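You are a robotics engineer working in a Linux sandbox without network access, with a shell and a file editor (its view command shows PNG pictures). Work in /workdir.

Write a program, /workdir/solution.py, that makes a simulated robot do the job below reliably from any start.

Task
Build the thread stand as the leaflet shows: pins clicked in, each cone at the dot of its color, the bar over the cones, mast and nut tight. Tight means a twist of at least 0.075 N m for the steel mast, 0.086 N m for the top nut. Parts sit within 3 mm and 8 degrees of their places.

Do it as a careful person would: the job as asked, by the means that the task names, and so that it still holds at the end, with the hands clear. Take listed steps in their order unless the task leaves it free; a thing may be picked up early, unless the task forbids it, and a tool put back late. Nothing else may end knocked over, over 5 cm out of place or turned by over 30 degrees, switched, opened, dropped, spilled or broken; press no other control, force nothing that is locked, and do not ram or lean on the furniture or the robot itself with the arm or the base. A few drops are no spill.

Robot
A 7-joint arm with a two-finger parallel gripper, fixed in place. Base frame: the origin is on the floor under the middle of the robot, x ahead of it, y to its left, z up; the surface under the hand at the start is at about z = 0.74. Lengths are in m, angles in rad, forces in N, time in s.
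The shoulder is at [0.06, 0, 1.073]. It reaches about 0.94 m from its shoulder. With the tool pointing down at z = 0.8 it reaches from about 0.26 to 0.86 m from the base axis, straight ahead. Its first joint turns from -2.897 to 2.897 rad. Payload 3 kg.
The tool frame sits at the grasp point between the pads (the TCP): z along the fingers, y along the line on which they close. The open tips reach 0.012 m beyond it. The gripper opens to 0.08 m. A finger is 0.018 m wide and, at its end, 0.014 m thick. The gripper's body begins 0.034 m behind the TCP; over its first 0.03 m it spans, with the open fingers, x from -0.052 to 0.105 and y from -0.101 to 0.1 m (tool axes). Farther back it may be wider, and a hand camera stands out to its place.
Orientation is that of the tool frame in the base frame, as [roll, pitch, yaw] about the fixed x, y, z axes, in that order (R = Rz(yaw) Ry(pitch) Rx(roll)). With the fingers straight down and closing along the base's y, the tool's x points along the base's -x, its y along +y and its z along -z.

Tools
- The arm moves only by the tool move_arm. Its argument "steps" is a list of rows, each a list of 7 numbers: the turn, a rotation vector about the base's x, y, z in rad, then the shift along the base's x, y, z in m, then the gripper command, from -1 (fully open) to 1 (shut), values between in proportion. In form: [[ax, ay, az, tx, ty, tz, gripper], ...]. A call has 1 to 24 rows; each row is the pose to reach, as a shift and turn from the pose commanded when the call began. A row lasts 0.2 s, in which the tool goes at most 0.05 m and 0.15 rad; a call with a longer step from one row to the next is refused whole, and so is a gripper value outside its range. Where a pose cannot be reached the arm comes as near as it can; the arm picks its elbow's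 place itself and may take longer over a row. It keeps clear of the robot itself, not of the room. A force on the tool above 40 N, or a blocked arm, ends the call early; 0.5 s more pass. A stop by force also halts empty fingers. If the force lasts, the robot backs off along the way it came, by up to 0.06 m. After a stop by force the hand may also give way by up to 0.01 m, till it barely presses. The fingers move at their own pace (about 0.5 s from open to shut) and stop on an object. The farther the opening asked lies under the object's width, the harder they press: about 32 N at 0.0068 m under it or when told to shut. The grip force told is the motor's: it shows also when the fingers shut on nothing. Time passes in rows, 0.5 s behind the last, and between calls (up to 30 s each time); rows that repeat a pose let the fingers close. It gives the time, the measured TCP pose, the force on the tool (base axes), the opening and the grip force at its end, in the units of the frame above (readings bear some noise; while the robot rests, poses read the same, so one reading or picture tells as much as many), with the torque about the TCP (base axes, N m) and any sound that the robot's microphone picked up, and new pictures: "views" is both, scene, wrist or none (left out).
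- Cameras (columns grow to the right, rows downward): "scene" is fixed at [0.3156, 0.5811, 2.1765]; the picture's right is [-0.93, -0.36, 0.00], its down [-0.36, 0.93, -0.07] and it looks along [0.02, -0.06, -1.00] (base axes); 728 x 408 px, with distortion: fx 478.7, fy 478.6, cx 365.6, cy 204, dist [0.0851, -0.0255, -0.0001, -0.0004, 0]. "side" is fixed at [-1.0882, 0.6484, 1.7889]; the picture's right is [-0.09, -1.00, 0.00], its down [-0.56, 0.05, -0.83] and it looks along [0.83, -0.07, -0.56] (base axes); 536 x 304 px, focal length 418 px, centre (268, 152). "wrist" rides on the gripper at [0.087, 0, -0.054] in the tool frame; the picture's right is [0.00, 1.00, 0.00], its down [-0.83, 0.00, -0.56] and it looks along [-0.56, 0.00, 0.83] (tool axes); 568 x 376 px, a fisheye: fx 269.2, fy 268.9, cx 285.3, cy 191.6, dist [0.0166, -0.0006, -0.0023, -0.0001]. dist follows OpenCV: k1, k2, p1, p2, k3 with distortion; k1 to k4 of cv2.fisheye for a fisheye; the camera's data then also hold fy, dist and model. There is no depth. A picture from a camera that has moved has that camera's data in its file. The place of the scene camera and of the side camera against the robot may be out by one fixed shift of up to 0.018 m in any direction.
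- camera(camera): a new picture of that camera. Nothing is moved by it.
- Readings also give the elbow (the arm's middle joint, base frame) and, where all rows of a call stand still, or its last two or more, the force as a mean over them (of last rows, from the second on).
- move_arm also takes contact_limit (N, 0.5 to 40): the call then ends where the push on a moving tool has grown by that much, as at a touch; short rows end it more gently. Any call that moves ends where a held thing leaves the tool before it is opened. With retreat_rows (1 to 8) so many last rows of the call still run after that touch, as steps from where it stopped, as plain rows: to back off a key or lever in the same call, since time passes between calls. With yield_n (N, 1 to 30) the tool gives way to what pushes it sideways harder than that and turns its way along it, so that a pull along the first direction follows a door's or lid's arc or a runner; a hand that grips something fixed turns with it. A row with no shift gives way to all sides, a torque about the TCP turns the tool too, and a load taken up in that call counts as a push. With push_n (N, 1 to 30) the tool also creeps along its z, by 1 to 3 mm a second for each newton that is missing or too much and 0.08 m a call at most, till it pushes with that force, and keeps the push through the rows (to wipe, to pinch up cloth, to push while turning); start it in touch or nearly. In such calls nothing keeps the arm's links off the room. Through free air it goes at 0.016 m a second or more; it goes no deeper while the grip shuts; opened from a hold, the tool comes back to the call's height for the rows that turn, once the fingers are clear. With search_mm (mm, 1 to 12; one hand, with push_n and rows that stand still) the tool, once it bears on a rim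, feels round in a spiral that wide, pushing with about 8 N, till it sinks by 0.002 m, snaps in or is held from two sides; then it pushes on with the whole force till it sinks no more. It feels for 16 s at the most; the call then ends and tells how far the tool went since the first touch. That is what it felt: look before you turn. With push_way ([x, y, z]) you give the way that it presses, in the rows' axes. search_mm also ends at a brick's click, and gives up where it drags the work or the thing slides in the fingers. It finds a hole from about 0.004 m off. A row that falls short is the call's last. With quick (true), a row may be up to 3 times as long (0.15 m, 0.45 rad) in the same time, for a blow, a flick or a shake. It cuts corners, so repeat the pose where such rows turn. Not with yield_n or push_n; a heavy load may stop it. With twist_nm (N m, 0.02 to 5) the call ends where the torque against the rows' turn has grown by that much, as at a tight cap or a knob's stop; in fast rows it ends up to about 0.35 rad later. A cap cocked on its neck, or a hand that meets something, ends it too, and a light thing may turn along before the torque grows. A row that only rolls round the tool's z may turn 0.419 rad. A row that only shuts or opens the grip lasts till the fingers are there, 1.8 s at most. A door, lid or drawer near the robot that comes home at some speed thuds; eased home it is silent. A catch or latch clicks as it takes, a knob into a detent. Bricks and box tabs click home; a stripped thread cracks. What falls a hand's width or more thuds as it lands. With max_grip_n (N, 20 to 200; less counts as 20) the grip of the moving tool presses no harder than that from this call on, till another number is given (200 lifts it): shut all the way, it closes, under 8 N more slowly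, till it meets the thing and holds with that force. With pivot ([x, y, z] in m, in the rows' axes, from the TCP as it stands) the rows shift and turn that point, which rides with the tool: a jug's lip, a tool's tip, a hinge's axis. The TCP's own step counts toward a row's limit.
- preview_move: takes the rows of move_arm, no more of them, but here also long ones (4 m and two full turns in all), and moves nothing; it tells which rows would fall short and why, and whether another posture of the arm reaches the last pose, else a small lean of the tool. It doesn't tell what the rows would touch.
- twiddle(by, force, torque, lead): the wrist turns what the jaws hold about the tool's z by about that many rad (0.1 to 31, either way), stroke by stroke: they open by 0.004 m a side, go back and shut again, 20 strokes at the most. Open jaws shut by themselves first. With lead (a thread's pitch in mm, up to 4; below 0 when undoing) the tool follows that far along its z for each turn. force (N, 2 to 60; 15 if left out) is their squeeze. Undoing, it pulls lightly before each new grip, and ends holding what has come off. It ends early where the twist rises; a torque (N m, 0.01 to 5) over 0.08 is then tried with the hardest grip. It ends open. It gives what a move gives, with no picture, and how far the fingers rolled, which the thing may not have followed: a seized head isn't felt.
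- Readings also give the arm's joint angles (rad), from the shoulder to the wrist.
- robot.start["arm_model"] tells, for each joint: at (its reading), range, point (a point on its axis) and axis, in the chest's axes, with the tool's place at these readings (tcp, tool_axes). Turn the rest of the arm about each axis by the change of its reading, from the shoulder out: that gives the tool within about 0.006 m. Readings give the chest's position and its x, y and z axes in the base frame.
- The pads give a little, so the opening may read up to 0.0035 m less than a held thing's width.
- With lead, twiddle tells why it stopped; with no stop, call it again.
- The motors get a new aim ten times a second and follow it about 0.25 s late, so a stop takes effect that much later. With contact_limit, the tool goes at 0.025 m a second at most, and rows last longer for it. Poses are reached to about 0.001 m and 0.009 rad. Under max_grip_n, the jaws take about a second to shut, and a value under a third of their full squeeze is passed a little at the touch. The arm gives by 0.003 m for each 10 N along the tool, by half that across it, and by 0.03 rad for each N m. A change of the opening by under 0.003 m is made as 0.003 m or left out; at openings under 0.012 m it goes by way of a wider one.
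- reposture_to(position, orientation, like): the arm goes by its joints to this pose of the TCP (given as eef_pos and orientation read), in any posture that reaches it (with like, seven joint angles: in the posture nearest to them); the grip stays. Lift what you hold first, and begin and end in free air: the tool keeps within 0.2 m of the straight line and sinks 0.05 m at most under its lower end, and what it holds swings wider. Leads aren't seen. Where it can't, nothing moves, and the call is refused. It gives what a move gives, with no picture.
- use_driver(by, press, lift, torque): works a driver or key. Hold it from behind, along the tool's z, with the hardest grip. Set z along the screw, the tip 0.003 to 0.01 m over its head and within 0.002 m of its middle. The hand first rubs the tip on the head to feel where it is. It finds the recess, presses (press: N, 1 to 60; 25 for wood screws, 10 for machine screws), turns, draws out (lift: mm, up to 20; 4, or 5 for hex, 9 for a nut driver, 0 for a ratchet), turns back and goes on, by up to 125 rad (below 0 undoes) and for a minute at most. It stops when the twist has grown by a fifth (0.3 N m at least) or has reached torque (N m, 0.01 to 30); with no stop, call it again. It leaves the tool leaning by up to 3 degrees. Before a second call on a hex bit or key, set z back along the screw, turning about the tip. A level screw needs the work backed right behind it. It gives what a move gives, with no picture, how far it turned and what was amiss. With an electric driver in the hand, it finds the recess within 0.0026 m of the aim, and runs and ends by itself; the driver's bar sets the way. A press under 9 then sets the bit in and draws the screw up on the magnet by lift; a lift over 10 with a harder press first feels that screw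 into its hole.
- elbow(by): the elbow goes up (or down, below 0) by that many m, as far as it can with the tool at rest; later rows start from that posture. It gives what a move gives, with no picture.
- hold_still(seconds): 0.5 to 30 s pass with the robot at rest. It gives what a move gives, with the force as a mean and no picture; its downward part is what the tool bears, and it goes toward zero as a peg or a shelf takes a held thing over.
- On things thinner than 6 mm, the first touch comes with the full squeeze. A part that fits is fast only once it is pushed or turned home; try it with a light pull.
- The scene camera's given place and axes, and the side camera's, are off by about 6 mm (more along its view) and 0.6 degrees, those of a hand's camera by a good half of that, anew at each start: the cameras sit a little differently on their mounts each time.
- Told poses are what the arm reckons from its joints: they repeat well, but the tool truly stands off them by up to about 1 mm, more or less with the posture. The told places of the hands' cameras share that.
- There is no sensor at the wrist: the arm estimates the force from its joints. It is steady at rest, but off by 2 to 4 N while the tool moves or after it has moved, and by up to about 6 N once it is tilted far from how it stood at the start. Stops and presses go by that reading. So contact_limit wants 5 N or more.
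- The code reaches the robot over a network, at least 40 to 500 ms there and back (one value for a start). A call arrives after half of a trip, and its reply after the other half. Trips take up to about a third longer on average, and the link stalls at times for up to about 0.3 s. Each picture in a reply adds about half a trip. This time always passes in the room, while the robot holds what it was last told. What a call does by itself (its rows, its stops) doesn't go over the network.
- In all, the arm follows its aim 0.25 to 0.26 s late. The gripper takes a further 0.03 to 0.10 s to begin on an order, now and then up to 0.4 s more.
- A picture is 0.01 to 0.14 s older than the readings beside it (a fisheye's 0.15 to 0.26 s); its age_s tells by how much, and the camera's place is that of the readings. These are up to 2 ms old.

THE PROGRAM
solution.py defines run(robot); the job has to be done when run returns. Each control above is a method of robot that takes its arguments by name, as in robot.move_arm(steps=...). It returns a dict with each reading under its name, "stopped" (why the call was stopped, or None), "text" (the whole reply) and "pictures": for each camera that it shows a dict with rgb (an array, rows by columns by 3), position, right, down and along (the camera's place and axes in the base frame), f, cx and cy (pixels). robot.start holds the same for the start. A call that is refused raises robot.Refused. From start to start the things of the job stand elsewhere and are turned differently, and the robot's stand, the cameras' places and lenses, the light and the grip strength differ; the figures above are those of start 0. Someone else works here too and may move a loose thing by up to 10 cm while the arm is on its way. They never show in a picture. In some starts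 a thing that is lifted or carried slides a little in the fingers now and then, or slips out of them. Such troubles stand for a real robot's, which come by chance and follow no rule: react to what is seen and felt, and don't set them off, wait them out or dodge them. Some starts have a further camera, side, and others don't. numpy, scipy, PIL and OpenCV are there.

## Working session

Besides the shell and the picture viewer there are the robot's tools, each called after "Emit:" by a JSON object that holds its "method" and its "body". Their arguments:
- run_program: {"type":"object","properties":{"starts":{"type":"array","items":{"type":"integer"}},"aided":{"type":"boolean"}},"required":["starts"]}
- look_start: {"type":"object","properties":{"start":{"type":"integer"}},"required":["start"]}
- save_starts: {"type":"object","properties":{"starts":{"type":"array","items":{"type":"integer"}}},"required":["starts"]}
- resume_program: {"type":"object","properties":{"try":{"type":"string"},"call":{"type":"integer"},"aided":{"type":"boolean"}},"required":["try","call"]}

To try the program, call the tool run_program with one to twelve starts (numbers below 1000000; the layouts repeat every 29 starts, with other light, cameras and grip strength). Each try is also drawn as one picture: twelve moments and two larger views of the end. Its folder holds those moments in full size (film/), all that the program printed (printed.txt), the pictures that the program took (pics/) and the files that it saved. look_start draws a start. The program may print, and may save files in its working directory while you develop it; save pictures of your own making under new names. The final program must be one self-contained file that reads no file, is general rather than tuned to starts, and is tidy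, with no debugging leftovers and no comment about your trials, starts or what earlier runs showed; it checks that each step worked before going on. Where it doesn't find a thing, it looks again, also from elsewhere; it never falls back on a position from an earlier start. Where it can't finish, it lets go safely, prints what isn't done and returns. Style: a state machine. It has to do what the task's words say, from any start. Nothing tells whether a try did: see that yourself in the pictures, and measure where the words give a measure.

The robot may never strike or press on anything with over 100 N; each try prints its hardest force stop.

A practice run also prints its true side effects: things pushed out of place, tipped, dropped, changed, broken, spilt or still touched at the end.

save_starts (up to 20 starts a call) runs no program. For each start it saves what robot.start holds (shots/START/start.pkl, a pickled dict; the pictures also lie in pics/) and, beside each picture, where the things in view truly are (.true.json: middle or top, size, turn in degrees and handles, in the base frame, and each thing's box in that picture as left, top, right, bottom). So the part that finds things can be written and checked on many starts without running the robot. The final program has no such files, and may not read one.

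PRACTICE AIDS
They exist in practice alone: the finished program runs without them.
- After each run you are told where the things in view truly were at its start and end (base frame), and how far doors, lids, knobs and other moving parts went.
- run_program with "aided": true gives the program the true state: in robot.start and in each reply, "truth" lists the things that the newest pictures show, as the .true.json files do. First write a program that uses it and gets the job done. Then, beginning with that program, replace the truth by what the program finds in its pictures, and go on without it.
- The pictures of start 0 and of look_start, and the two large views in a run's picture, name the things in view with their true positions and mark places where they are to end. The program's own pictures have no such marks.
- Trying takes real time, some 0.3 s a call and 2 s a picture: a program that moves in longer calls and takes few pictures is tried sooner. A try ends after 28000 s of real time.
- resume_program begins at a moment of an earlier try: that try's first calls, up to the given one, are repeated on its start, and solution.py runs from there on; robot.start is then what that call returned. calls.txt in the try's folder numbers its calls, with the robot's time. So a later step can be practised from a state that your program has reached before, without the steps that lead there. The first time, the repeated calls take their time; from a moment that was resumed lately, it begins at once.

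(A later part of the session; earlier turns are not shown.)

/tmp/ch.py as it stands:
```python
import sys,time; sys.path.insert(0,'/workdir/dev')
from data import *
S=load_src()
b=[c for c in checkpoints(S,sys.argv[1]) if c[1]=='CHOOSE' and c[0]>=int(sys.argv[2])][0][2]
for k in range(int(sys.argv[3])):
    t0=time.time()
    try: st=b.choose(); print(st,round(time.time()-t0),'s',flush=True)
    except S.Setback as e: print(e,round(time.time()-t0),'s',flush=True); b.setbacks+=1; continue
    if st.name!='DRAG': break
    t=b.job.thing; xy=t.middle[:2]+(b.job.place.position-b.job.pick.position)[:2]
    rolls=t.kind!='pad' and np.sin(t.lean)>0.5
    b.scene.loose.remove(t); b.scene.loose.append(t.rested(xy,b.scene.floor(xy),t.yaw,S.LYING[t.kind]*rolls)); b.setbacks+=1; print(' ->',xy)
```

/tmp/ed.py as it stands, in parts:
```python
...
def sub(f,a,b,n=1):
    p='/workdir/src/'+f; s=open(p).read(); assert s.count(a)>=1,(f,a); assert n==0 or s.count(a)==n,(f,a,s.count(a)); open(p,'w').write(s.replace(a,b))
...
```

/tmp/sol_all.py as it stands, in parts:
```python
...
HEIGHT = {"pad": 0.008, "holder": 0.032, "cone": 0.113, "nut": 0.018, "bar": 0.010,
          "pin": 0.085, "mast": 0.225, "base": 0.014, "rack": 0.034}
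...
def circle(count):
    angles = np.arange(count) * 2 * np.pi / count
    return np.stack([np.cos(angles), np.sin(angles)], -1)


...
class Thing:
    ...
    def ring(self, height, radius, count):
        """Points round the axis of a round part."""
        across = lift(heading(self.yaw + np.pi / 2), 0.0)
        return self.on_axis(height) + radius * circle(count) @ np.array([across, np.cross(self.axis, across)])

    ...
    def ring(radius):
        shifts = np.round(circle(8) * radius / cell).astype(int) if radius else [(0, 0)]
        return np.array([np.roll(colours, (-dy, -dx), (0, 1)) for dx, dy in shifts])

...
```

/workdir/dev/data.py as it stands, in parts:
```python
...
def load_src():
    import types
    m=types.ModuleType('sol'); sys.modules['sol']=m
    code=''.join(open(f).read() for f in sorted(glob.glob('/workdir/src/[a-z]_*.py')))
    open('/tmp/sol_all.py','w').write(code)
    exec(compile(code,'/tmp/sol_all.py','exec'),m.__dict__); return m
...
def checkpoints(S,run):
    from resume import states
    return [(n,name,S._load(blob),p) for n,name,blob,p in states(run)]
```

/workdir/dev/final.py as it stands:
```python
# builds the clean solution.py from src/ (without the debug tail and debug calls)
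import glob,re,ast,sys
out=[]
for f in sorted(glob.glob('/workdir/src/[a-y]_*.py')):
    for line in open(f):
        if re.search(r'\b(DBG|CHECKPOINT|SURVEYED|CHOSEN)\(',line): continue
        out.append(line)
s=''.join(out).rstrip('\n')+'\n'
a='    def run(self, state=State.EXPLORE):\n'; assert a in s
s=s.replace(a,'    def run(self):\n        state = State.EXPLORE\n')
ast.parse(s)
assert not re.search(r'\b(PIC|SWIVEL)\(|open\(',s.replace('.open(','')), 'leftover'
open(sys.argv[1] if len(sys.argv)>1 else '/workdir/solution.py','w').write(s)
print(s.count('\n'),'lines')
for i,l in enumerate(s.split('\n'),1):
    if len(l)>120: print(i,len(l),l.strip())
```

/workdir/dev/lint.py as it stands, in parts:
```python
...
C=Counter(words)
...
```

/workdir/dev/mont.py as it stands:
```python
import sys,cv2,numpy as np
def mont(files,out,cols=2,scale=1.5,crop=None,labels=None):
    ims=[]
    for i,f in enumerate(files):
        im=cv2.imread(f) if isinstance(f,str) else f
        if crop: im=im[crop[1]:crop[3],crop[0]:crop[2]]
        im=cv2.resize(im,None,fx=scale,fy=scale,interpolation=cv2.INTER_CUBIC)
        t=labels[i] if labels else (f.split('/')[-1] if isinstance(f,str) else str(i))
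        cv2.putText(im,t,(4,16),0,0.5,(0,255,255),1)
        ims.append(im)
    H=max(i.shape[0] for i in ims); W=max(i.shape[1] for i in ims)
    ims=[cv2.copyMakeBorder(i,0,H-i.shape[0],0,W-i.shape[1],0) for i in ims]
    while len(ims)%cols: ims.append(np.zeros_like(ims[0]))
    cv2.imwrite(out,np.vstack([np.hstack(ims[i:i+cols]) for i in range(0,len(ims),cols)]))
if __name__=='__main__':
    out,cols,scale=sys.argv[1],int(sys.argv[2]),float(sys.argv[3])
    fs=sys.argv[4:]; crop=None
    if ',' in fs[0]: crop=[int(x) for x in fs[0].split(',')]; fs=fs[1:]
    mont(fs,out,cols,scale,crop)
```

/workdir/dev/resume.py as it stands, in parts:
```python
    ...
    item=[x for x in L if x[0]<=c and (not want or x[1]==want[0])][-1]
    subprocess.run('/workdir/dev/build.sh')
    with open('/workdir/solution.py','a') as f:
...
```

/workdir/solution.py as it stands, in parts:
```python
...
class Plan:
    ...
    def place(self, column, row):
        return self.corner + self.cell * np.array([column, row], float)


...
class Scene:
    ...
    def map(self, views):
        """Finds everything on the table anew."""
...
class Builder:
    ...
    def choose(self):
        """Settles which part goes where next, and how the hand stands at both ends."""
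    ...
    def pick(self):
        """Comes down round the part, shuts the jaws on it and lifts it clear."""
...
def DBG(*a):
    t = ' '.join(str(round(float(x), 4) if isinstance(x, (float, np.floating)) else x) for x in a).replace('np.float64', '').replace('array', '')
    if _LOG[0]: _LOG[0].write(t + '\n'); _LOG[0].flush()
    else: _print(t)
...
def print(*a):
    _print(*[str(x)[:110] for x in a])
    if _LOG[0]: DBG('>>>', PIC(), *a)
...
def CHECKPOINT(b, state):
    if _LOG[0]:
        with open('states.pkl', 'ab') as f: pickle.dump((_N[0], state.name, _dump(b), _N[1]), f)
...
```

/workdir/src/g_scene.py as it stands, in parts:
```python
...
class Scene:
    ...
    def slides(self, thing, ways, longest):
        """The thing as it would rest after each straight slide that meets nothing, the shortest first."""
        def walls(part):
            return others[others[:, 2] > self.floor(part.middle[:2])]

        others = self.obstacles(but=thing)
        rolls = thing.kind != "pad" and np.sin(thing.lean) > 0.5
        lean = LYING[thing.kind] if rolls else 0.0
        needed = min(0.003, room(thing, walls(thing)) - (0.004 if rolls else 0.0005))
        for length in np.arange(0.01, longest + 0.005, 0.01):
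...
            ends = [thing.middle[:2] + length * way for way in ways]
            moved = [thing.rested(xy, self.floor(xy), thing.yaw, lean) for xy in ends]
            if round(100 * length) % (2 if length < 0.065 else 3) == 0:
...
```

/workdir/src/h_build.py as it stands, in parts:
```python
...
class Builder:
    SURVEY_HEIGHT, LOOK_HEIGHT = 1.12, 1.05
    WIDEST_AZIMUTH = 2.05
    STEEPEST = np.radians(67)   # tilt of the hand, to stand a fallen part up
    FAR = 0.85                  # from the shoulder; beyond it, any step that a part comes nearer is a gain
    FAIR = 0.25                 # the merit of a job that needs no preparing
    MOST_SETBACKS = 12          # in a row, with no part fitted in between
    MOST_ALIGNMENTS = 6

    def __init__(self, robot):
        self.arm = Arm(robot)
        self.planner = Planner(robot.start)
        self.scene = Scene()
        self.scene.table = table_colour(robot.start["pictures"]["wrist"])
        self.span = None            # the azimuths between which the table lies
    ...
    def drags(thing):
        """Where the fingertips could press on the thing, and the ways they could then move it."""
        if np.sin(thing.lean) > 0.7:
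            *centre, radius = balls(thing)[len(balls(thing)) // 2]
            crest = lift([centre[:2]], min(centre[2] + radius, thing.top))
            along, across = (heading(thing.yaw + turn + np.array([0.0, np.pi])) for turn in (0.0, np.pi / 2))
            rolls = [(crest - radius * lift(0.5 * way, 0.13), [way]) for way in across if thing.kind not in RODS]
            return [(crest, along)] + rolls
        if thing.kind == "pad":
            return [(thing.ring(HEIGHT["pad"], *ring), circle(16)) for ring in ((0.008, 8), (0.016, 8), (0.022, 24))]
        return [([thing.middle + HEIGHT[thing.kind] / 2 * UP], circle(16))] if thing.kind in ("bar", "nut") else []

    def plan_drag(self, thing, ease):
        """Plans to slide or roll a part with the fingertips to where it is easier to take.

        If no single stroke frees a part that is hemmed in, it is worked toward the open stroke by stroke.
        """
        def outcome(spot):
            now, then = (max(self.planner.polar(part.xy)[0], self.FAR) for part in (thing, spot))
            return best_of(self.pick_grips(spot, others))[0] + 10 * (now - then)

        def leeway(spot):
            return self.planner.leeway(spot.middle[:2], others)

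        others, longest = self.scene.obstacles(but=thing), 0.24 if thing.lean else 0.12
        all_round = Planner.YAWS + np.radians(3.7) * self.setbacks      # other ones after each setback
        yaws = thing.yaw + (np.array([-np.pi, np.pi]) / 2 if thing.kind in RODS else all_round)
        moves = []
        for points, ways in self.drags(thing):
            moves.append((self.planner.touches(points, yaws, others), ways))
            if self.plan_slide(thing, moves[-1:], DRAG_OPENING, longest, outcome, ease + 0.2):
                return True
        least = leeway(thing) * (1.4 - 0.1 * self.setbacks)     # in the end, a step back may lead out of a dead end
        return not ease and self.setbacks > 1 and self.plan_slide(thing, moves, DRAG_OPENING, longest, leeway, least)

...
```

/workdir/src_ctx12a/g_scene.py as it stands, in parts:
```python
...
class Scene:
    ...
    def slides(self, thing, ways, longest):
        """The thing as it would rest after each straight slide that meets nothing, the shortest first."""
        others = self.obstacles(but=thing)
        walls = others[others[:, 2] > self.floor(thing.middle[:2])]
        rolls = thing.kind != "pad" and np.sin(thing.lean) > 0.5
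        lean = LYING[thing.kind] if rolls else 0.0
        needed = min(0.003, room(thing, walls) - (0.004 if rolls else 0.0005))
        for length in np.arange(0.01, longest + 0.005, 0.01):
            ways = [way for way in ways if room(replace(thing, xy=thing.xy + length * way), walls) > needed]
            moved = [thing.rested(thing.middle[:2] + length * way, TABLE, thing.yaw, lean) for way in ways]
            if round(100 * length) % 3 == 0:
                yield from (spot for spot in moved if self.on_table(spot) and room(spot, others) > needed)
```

```bash
cd /workdir && python3 - <<'E'
import sys; sys.path.insert(0,'/workdir/dev')
from ed import sub
sub('h_build.py','''            return [(thing.ring(HEIGHT["pad"], *ring), circle(16)) for ring in ((0.008, 8), (0.016, 8), (0.022, 24))]
''','''            rings = ((0.008, 8), (0.015, 8), (0.019, 16), (0.022, 24))
            return [(thing.ring(HEIGHT["pad"], radius, count), circle(16)) for radius, count in rings]
''')
sub('h_build.py','MOST_SETBACKS = 12 ','MOST_SETBACKS = 14 ')
sub('h_build.py','least = leeway(thing) * (1.4 - 0.1 * self.setbacks)     #','least = leeway(thing) * (1.35 - 0.08 * self.setbacks)   #')
E
python3 dev/resume.py 058_start303 1027 CHOOSE until=1400
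```

```text
2763 solution.py
resume at call 1027 CHOOSE
```

Emit:
{"method": "resume_program", "body": {"try": "058_start303", "call": 1027}}

```text
start 303: the program ran to its end; ended at 5333 s after 373 calls; force stops 0; side effects: ts blue is still touched; picture: runs/064_start303/film.png
truly, at the start (base frame, m): thread stand base middle [0.576, 0.402, 0.754], turned -44.0 degrees; felt pad middle [0.319, 0.477, 0.744], turned 67.0 degrees; cone holder middle [0.667, 0.463, 0.756], turned -33.0 degrees; yellow thread cone middle [0.78, 0.138, 0.796], turned -43.0 degrees; felt pad middle [0.231, 0.555, 0.744], turned 19.0 degrees; cone holder middle [0.783, 0.346, 0.756], turned 143.0 degrees; green thread cone middle [0.701, 0.186, 0.796], turned -57.0 degrees; felt pad middle [0.183, 0.632, 0.744], turned -148.0 degrees; cone holder middle [0.624, 0.102, 0.756], turned -38.0 degrees; red thread cone middle [0.578, 0.144, 0.796], turned -43.0 degrees; felt pad middle [0.51, 0.75, 0.744], turned 75.0 degrees; cone holder middle [0.337, 0.357, 0.756], turned -131.0 degrees; blue thread cone middle [0.754, 0.257, 0.796], turned -36.0 degrees; thread guide bar middle [0.484, 0.315, 0.745], turned -53.0 degrees; spool pin middle [0.392, 0.628, 0.788], turned -46.0 degrees; spool pin middle [0.363, 0.659, 0.788], turned -46.0 degrees
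truly, at the end (base frame, m): thread stand base middle [0.576, 0.402, 0.754], turned -44.0 degrees; felt pad middle [0.537, 0.44, 0.758], turned 153.0 degrees; cone holder middle [0.665, 0.315, 0.778], turned -52.0 degrees; yellow thread cone middle [0.486, 0.49, 0.818], turned 152.0 degrees; felt pad middle [0.666, 0.314, 0.758], turned -145.0 degrees; cone holder middle [0.616, 0.364, 0.778], turned -82.0 degrees; green thread cone middle [0.537, 0.44, 0.818], turned 99.0 degrees; felt pad middle [0.615, 0.363, 0.758], turned 129.0 degrees; cone holder middle [0.486, 0.489, 0.778], turned -135.0 degrees; red thread cone middle [0.616, 0.364, 0.818], turned -87.0 degrees; felt pad middle [0.486, 0.49, 0.758], turned -60.0 degrees; cone holder middle [0.536, 0.44, 0.778], turned -17.0 degrees; blue thread cone middle [0.799, 0.312, 0.761], turned 39.0 degrees; thread guide bar middle [0.484, 0.315, 0.745], turned -53.0 degrees; spool pin middle [0.615, 0.363, 0.787], turned -89.0 degrees; spool pin middle [0.665, 0.315, 0.787], turned -128.0 degrees
choose: no cone is to be seen
choose: no cone is to be seen
choose: no cone is to be seen
choose: no cone is to be seen
choose: no cone is to be seen
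choose: no cone is to be seen
```

```bash
cd /workdir; grep -v "unwi\|unwo\|^survey" $(ls -d runs/* | tail -1)/debug.txt | cut -c1-220 | head -90
```

```text
>>> c1027/p0 choose: no cone is to be seen
  seek cone [((0.44), [0.797, 0.367, 0.764]), ((0.38), [0.793, 0.365, 0.773]), ((0.35), [0.808, 0.355, 0.763])]
  refit 0.4057 ([0.7972, 0.3683, 0.7625], ([127.67,  94.23]))
  close c1069/p34
>>> c1069/p34 choose: no cone is to be seen
  seek cone [((0.44), [0.796, 0.368, 0.765]), ((0.38), [0.807, 0.354, 0.762]), ((0.37), [0.787, 0.371, 0.779])]
  refit 0.3969 ([0.7969, 0.3675, 0.7642], ([126.42,  96.61]))
  close c1113/p69
== cone None from [0.83 0.32] r 0.84 tilt -45/-45 lean 97 merit -0.02 rel -138 -> -141 [0.77 0.35]
  touch [-0.07  0.69 -4.81] [1.0, 0.4, 2.4] stopped in row 10: the force on the tool changed by as much as was asked; the commanded pose now lies on the row's line, as far along as the tool got
  press [ 0.03  0.29 -4.91] [1.6, 0.8, 4.9]
  dragged [-0.28  0.04 -6.71] None [2.6, 2.1, 2.3] c1125/p71
  seek cone [((0.4), [0.767, 0.335, 0.775]), ((0.39), [0.766, 0.334, 0.763]), ((0.38), [0.781, 0.325, 0.763])]
  refit 0.373 ([0.7655, 0.3356, 0.7615], ([144.76,  94.24]))
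  close c1168/p104
== cone None from [0.81 0.3 ] r 0.81 tilt 26/26 lean 94 merit -0.09 rel 45 -> 43 [0.78 0.33]
  touch [ 0.38 -0.46  2.41] [-0.8, -0.2, 2.1] stopped in row 7: the force on the tool changed by as much as was asked; the commanded pose now lies on the row's line, as far along as the tool got
  press [ 0.58 -0.36  2.31] [-1.5, -0.2, 5.1]
  dragged [ 0.74 -0.42  2.41] None [-0.8, 1.5, 3.4] c1177/p106
  seek cone [((0.48), [0.783, 0.325, 0.762]), ((0.38), [0.784, 0.322, 0.767]), ((0.34), [0.768, 0.323, 0.781])]
  refit 0.4221 ([0.7819, 0.324, 0.7618], ([145.8 ,  93.26]))
  close c1221/p140
>>> c1221/p140 choose: no cone is to be seen
  seek cone [((0.46), [0.781, 0.325, 0.763]), ((0.41), [0.802, 0.314, 0.761]), ((0.39), [0.782, 0.321, 0.772])]
  refit 0.4069 ([0.7826, 0.3247, 0.7621], ([146.06,  93.54]))
  close c1265/p175
>>> c1265/p175 choose: no cone is to be seen
  seek cone [((0.47), [0.783, 0.325, 0.762]), ((0.4), [0.783, 0.32, 0.771]), ((0.35), [0.8, 0.314, 0.763])]
  refit 0.3643 ([0.7817, 0.3246, 0.761], ([144.91,  92.98]))
  close c1306/p208
>>> c1306/p208 choose: no cone is to be seen
  seek cone [((0.47), [0.782, 0.325, 0.763]), ((0.42), [0.787, 0.317, 0.769]), ((0.38), [0.806, 0.311, 0.762])]
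  refit 0.3983 ([0.7817, 0.3242, 0.7619], ([145.06,  93.12]))
  close c1348/p242
>>> c1348/p242 choose: no cone is to be seen
  seek cone [((0.46), [0.782, 0.324, 0.764]), ((0.38), [0.784, 0.319, 0.771]), ((0.36), [0.801, 0.315, 0.762])]
  refit 0.3633 ([0.7821, 0.3247, 0.7618], ([145.69,  93.67]))
  close c1391/p277
== cone None from [0.83 0.29] r 0.82 tilt 16/16 lean 94 merit -0.05 rel 46 -> 43 [0.8  0.32]
  touch [0.66 0.16 2.42] [-0.5, -0.8, 0.3] stopped in row 8: the force on the tool changed by as much as was asked; the commanded pose now lies on the row's line, as far along as the tool got
  press [0.66 0.16 2.32] [0.5, -0.9, 3.0]
```

```bash
cd /workdir && python3 dev/final.py && python3 dev/lint.py solution.py; cp -r src src_ctx12b; diff solution_059.py.bak solution.py | grep -c '^[<>]'; cat > /tmp/regr.py <<'E'
# replays earlier CHOOSE decisions that righted, dragged or moved a part aside, with the present planner
import sys,time; sys.path.insert(0,'/workdir/dev')
from data import *
S=load_src(); out=[]
S.DBG=lambda *a:out.append(' '.join(map(str,a)))
R=sorted(glob.glob('/workdir/runs/04[5-9]*')+glob.glob('/workdir/runs/05[2-8]*'))
for r in R[int(sys.argv[1])::2]:
    run=r.split('/')[-1]
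    try: C=checkpoints(S,run)
    except Exception as e: continue
    k=0
    for i,(n,name,b,p) in enumerate(C[:-1]):
        j=C[i+1][2].job
        if name=='CHOOSE' and C[i+1][1] in ('DRAG','PICK','INSPECT') and (j.thing.lean or j.station is None) and (k<2 or C[i+1][1]=='DRAG' and k<4):
            k+=1; b.__dict__.setdefault('vain_grips',[]); out.clear(); t=time.time()
            try: st=b.choose().name
            except S.Setback as e: st=str(e)
            print(run,n,st,out[-1][3:72] if out else '',b.job and b.job.place.position[:2].round(2),'%.0fs'%(time.time()-t),'| was',C[i+1][1],j.thing.kind,np.degrees([j.pick.tilt,j.place.tilt]).round(),j.place.position[:2].round(2),flush=True)
E
(timeout 520 python3 /tmp/regr.py 0 > /tmp/o1 2>&1 & timeout 520 python3 /tmp/regr.py 1 > /tmp/o2 2>&1; wait); cat /tmp/o1 /tmp/o2 | cut -c1-190
```

```text
2597 lines
attrs never read set()
110
045_start114 509 DRAG bar None from [0.43 0.3 ] r 0.48 tilt -8/-8 lean 0 merit -0.92 rel -1 [0.39 0.3 ] 5s | was DRAG bar [-8. -8.] [0.4 0.3]
045_start116 257 INSPECT pad None from [0.18 0.84] r 0.85 tilt -40/-40 lean 0 merit 0.14 rel 1 [0.03 0.75] 10s | was INSPECT pad [-40. -40.] [0.03 0.75]
045_start125 490 DRAG bar None from [0.46 0.28] r 0.48 tilt -8/-8 lean 0 merit -0.83 rel -1 [0.41 0.26] 5s | was DRAG bar [-8. -8.] [0.39 0.27]
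046_start1 74 PICK mast None from [0.79 0.33] r 0.80 tilt 12/12 lean 91 merit 0.28 rel 2 [0.43 0.56] 2s | was PICK mast [-45.  46.] [ 0.66 -0.03]
046_start1 117 PICK mast 0.0 from [0.72 0.35] r 0.75 tilt -25/66 lean 91 merit 0.25 rel - [ 0.67 -0.03] 2s | was PICK mast [-25.  66.] [ 0.67 -0.03]
046_start18 74 PICK mast None from [0.79 0.33] r 0.80 tilt 12/12 lean 91 merit 0.28 rel 2 [0.43 0.56] 2s | was PICK mast [-45.  46.] [ 0.66 -0.03]
046_start18 117 PICK mast 0.0 from [0.72 0.35] r 0.75 tilt -25/66 lean 91 merit 0.25 rel - [ 0.67 -0.03] 1s | was PICK mast [-25.  66.] [ 0.67 -0.03]
047_start18 74 PICK mast None from [0.79 0.33] r 0.80 tilt 12/12 lean 91 merit 0.28 rel 2 [0.43 0.56] 2s | was PICK mast [12. 12.] [0.43 0.56]
047_start18 125 PICK mast 0.0 from [0.6  0.56] r 0.78 tilt -35/56 lean 91 merit 0.32 rel 1 [ 0.66 -0.03] 6s | was PICK mast [-35.  56.] [ 0.66 -0.03]
048_start210 515 DRAG bar None from [0.39 0.11] r 0.35 tilt -16/-16 lean 0 merit -0.88 rel  [0.34 0.15] 3s | was DRAG bar [-16. -16.] [0.34 0.15]
048_start213 21 INSPECT holder None from [0.71 0.46] r 0.80 tilt -16/-16 lean 0 merit 0.72 re [0.53 0.58] 42s | was INSPECT holder [-16. -16.] [0.53 0.58]
048_start213 293 DRAG pad None from [0.45 0.73] r 0.83 tilt -20/-20 lean 0 merit -0.74 rel  [0.54 0.7 ] 30s | was DRAG pad [-20. -20.] [0.54 0.7 ]
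048_start216 23 INSPECT holder None from [0.67 0.46] r 0.76 tilt 4/4 lean 0 merit 0.94 rel 18 [0.55 0.58] 31s | was INSPECT holder [4. 4.] [0.55 0.58]
048_start216 45 INSPECT holder None from [0.78 0.34] r 0.80 tilt 12/12 lean 0 merit 0.34 rel  [0.75 0.02] 17s | was INSPECT holder [12. 12.] [0.75 0.02]
048_start216 1019 DRAG holder None from [0.46 0.47] r 0.61 tilt -55/-55 lean 99 merit -0.77  [0.39 0.51] 4s | was DRAG holder [-45. -45.] [0.39 0.51]
048_start216 1152 DRAG holder None from [0.65 0.28] r 0.65 tilt -50/-50 lean 55 merit -0.79  [0.69 0.19] 5s | was DRAG holder [-45. -45.] [0.69 0.19]
053_start224 272 DRAG pad None from [0.49 0.8 ] r 0.90 tilt -45/-45 lean 0 merit -0.27 rel  [0.42 0.77] 33s | was DRAG pad [-45. -45.] [0.42 0.77]
053_start224 323 DRAG pad None from [0.48 0.8 ] r 0.90 tilt -45/-45 lean 0 merit -0.90 rel  [0.43 0.76] 36s | was DRAG pad [-45. -45.] [0.44 0.75]
053_start224 376 DRAG pad None from [0.47 0.78] r 0.88 tilt -45/-45 lean 0 merit -0.79 rel  [0.45 0.76] 55s | was DRAG pad [-45. -45.] [0.43 0.77]
055_start218 289 PICK nut None from [ 0.74 -0.15] r 0.69 tilt -40/-12 lean 118 merit 0.60 r [ 0.74 -0.15] 3s | was PICK nut [-35.  -7.] [ 0.74 -0.15]
055_start218 363 PICK nut None from [ 0.74 -0.14] r 0.69 tilt -45/24 lean 83 merit 0.26 rel [0.53 0.14] 2s | was PICK nut [-45.  23.] [0.53 0.14]
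055_start218 430 DRAG nut None from [0.76 0.02] r 0.70 tilt -20/-20 lean 82 merit -0.76 rel [0.76 0.05] 4s | was DRAG nut [-4. -4.] [ 0.75 -0.05]
057_start218 60 PICK nut None from [0.55 0.11] r 0.50 tilt -16/-16 lean 180 merit 0.46 rel [0.52 0.11] 8s | was PICK nut [-16. -16.] [0.52 0.11]
057_start218 116 PICK nut None from [0.52 0.11] r 0.47 tilt 20/-47 lean 180 merit 0.20 rel  [0.49 0.11] 5s | was PICK nut [ 20. -47.] [0.49 0.11]
058_start292 331 INSPECT cone None from [0.86 0.15] r 0.81 tilt -25/-25 lean 0 merit -0.30 rel [0.85 0.13] 15s | was INSPECT cone [-25. -25.] [0.84 0.13]
058_start292 361 INSPECT cone None from [0.86 0.15] r 0.81 tilt -25/-25 lean 0 merit -0.31 rel [0.85 0.13] 25s | was INSPECT cone [-25. -25.] [0.84 0.13]
058_start292 605 DRAG bar None from [0.47 0.27] r 0.49 tilt -8/-8 lean 0 merit -0.91 rel -4 [0.42 0.27] 5s | was DRAG bar [-8. -8.] [0.43 0.26]
058_start297 478 DRAG bar None from [0.39 0.1 ] r 0.35 tilt -50/-50 lean 0 merit -0.87 rel  [0.35 0.15] 2s | was DRAG bar [-50. -50.] [0.35 0.15]
058_start297 519 DRAG bar None from [0.38 0.11] r 0.34 tilt -40/-40 lean 0 merit -0.71 rel  [0.35 0.14] 3s | was DRAG bar [-40. -40.] [0.36 0.13]
058_start303 24 INSPECT holder None from [0.67 0.46] r 0.76 tilt 4/4 lean 0 merit 0.94 rel 18 [0.55 0.58] 27s | was INSPECT holder [4. 4.] [0.55 0.58]
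058_start303 46 INSPECT holder None from [0.78 0.35] r 0.80 tilt 8/8 lean 0 merit 0.55 rel 9  [0.78 0.02] 13s | was INSPECT holder [8. 8.] [0.78 0.02]
058_start309 21 INSPECT holder None from [0.53 0.19] r 0.51 tilt -12/-12 lean 0 merit 0.22 re [0.68 0.43] 27s | was INSPECT holder [-12. -12.] [0.68 0.43]
058_start317 465 DRAG bar None from [0.43 0.3 ] r 0.48 tilt -8/-8 lean 0 merit -0.92 rel -1 [0.39 0.3 ] 5s | was DRAG bar [-8. -8.] [0.4 0.3]
045_start106 22 INSPECT holder None from [0.53 0.19] r 0.51 tilt -12/-12 lean 0 merit 0.18 re [0.8 0.1] 50s | was INSPECT holder [-12. -12.] [0.8 0.1]
045_start118 357 INSPECT cone None from [0.85 0.15] r 0.81 tilt -25/-25 lean 0 merit -0.30 rel [0.85 0.13] 17s | was INSPECT cone [-25. -25.] [0.83 0.13]
045_start118 378 INSPECT holder None from [0.87 0.27] r 0.86 tilt -25/-25 lean 0 merit 0.19 re [0.69 0.39] 16s | was INSPECT holder [-25. -25.] [0.69 0.39]
045_start118 523 DRAG bar None from [0.47 0.27] r 0.49 tilt -8/-8 lean 0 merit -0.89 rel -4 [0.42 0.27] 5s | was DRAG bar [-8. -8.] [0.44 0.26]
045_start127 276 INSPECT pad None from [0.47 0.78] r 0.88 tilt -35/-35 lean 0 merit 0.30 rel 1 [0.29 0.6 ] 9s | was INSPECT pad [-35. -35.] [0.29 0.6 ]
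048_start215 149 PICK pin 0.055 from [0.37 0.37] r 0.48 tilt -40/50 lean 90 merit 0.26 rel  [0.47 0.36] 5s | was PICK pin [-40.  50.] [0.47 0.36]
048_start215 224 PICK pin 0.055 from [0.3  0.52] r 0.57 tilt -35/56 lean 91 merit 0.06 rel  [0.47 0.37] 2s | was PICK pin [-35.  56.] [0.47 0.37]
048_start215 812 DRAG holder None from [0.34 0.37] r 0.47 tilt 4/4 lean 99 merit -0.40 rel  [0.19 0.46] 19s | was DRAG holder [4. 4.] [0.27 0.42]
048_start215 888 DRAG holder None from [0.4  0.44] r 0.56 tilt -40/-40 lean 52 merit -0.47  [0.46 0.5 ] 15s | was DRAG holder [-40. -40.] [0.46 0.5 ]
049_start215 122 PICK pin -0.055 from [0.36 0.42] r 0.52 tilt -25/-30 lean 6 merit 0.49 rel [0.36 0.42] 4s | was PICK pin [-25. -30.] [0.36 0.42]
054_start218 57 PICK nut None from [0.55 0.11] r 0.50 tilt -16/-16 lean 180 merit 0.45 rel [0.52 0.11] 7s | was INSPECT cone [-8. -8.] [0.81 0.15]
054_start218 110 PICK nut None from [0.55 0.11] r 0.50 tilt 20/-47 lean 180 merit 0.04 rel  [ 0.79 -0.02] 6s | was INSPECT cone [-12. -12.] [0.67 0.01]
056_start218 158 PICK nut None from [0.55 0.11] r 0.50 tilt -16/-16 lean 180 merit 0.54 rel [0.52 0.11] 9s | was PICK nut [-16. -16.] [0.52 0.11]
058_start290 273 INSPECT pad None from [0.18 0.84] r 0.85 tilt -35/-35 lean 0 merit 0.17 rel 1 [0.03 0.75] 8s | was INSPECT pad [-35. -35.] [0.03 0.75]
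058_start295 558 PICK nut None from [0.4 0.3] r 0.45 tilt -45/22 lean 180 merit 0.05 rel -1 [0.22 0.42] 5s | was PICK nut [-45.  22.] [0.22 0.42]
058_start295 611 PICK nut None from [0.23 0.43] r 0.46 tilt -45/19 lean 90 merit 0.22 rel 9 [0.22 0.4 ] 1s | was PICK nut [-45.  19.] [0.22 0.4 ]
058_start300 22 INSPECT holder None from [0.71 0.46] r 0.80 tilt -16/-16 lean 0 merit 0.72 re [0.53 0.58] 38s | was INSPECT holder [-16. -16.] [0.53 0.58]
058_start300 70 PICK holder None from [0.61 0.53] r 0.76 tilt -8/-8 lean 99 merit 0.34 rel [ 0.74 -0.02] 1s | was PICK holder [-8. -8.] [ 0.74 -0.02]
058_start313 307 PICK pad None from [0.37 0.26] r 0.40 tilt -45/-28 lean 18 merit 0.26 rel  [0.17 0.51] 5s | was PICK pad [-45. -28.] [0.17 0.51]
058_start313 483 INSPECT holder None from [ 0.64 -0.09] r 0.59 tilt -16/-16 lean 0 merit 0.52  [ 0.7  -0.12] 13s | was INSPECT holder [-16. -16.] [ 0.7  -0.12]
```

```bash
cd /workdir && python3 - <<'E'
import sys; sys.path.insert(0,'/workdir/dev')
from ed import sub
sub('g_scene.py','''% (2 if length < 0.065 else 3) == 0:''','''% 3 == 0:''')
E
python3 /tmp/ch.py 059_start400 0 1; python3 dev/final.py && python3 dev/lint.py solution.py; grep -c "DBG\|CHECKPOINT\|open(" solution.py; cp solution.py solution_065.py.bak; rm -rf src_ctx12b; cp -r src src_ctx12b; diff solution_059.py.bak solution.py | grep '^>'
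```

```text
== pad None from [0.59 0.26] r 0.59 tilt 0/0 lean 17 merit -0.34 rel 125 -> 128 [0.57 0.21]
State.DRAG 81 s
 -> [0.58 0.23]
2597 lines
attrs never read set()
0
>     "cone": (0.088, 0.075, 0.055, 0.030), "holder": (0.018,), "pad": (0.004,), "nut": (0.009,),
>     def ring(self, height, radius, count):
>         """Points round the axis of a round part."""
>         across = lift(heading(self.yaw + np.pi / 2), 0.0)
>         return self.on_axis(height) + radius * circle(count) @ np.array([across, np.cross(self.axis, across)])
> 
>         """Points round both its ends."""
>         return np.concatenate([self.ring(heights[end], radii[end], 16) for end in (0, -2, -1)])
>     kind, own = thing.kind, thing.own(obstacles[:, :2])
>     if kind == "bar":
>         rounding, half = 0.0, np.array(SIZE[kind]) / 2
>         own[:, 1] = np.abs(own[:, 1]) + RADIUS[kind] - np.interp(own[:, 0] * np.sin(thing.lean), *PROFILE[kind])
>         rounding = RADIUS[kind] * abs(np.cos(thing.lean))
>         half = HEIGHT[kind] * np.sin(thing.lean) / 2, RADIUS[kind] - rounding
>     gaps = box_gap(own - thing.own(thing.middle[:2]), np.outer(half, [-1, 1])[None])
>     return (gaps - rounding - obstacles[:, 3]).min()
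>     def leeway(self, xy, obstacles):
>         """From 0 to 1: how much room the hand has, low over this place."""
>         return np.mean([self.merit(Pose(lift(xy, PLATE + rise), yaw, tilt), obstacles, DRAG_OPENING, 0.0)
>                         for rise, yaw, tilt in itertools.product((0.025, 0.045), self.YAWS[::2], self.TILTS[::2])])
> 
>     def stroke(self, starts, shift, top, obstacles, opening):
>         """The ends of a free, level stroke from one of the poses, with room for the tips to sink to top; or None."""
>             way = [replace(start, position=start.position + step) for step in np.linspace(0, lift(shift, 0.0), 7)]
>             sunk = way[-1].at_height(min(start.position[2], start.at_height(top).over(top).position[2]))
>             if all(self.merit(pose, obstacles, opening, 0.03) > 0.2 for pose in (sunk, *way)):
>         def walls(part):
>             return others[others[:, 2] > self.floor(part.middle[:2])]
> 
>         needed = min(0.003, room(thing, walls(thing)) - (0.004 if rolls else 0.0005))
>             ways = [way for way in ways if room(replace(thing, xy=thing.xy + length * way), walls(thing)) > needed]
>             ends = [thing.middle[:2] + length * way for way in ways]
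>             moved = [thing.rested(xy, self.floor(xy), thing.yaw, lean) for xy in ends]
>                 yield from (spot for spot in moved if self.on_table(spot) and room(spot, walls(spot)) > needed)
>     MOST_SETBACKS = 14          # in a row, with no part fitted in between
>     def plan_slide(self, moved, moves, opening, longest, outcome, least):
>         """Plans the one of a thing's straight moves (poses of the hand, ways) whose outcome is best and over least."""
>         options = ((starts, spot) for starts, ways in moves for spot in self.scene.slides(moved, ways, longest))
>         for starts, spot in options:
>             stroke = self.planner.stroke(starts, (spot.middle - moved.middle)[:2], spot.top, others, opening)
>             moves = [(ranked(self.pick_grips(other, scene.obstacles(but=other))), circle(16))]
>             if outcome() > ease + 0.2 and self.plan_slide(other, moves, HANDLING[other.kind].opening,
>         if np.sin(thing.lean) > 0.7:
>             rings = ((0.008, 8), (0.015, 8), (0.019, 16), (0.022, 24))
>             return [(thing.ring(HEIGHT["pad"], radius, count), circle(16)) for radius, count in rings]
>         return [([thing.middle + HEIGHT[thing.kind] / 2 * UP], circle(16))] if thing.kind in ("bar", "nut") else []
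>         """Plans to slide or roll a part with the fingertips to where it is easier to take.
> 
>         If no single stroke frees a part that is hemmed in, it is worked toward the open stroke by stroke.
>         """
>         def leeway(spot):
>             return self.planner.leeway(spot.middle[:2], others)
> 
>         moves = []
>         for points, ways in self.drags(thing):
>             moves.append((self.planner.touches(points, yaws, others), ways))
>             if self.plan_slide(thing, moves[-1:], DRAG_OPENING, longest, outcome, ease + 0.2):
>                 return True
>         least = leeway(thing) * (1.35 - 0.08 * self.setbacks)   # in the end, a step back may lead out of a dead end
>         return not ease and self.setbacks > 1 and self.plan_slide(thing, moves, DRAG_OPENING, longest, leeway, least)
>         if thing.kind == "pad" and thing.top > PLATE:       # the hand has to follow it down from what it lies on
>             arm.line(arm.aim + end.position - start.position, step=0.002, push_n=6, push_way=[0, 0, -1])
>         else:
>             arm.line(arm.aim + end.position - start.position, step=0.005, contact_limit=20)
>         widest = 2 * RADIUS[thing.kind] if thing.lean else handling.width
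>         if not handling.width - 0.004 < arm.width < widest + 0.004 or not arm.feels_grip():
>             print("carry: the pad has slid in the fingers, and is put back to be taken anew")
>             self.setbacks += 1
>             return State.SET_DOWN
```

```bash
cd /workdir && cmp solution.py solution_065.py.bak && python3 dev/lint.py solution.py && wc -l solution.py && ls
```

```text
attrs never read set()
2597 solution.py
dev
old_src
pics
runs
shots
solution.py
solution_051.py.bak
solution_059.py.bak
solution_065.py.bak
src
src_ctx10a
src_ctx10b
src_ctx11a
src_ctx12a
src_ctx12b
src_ctx6
src_ctx8
src_ctx9a
src_ctx9b
start0
tab.py
tab2.py
v
```

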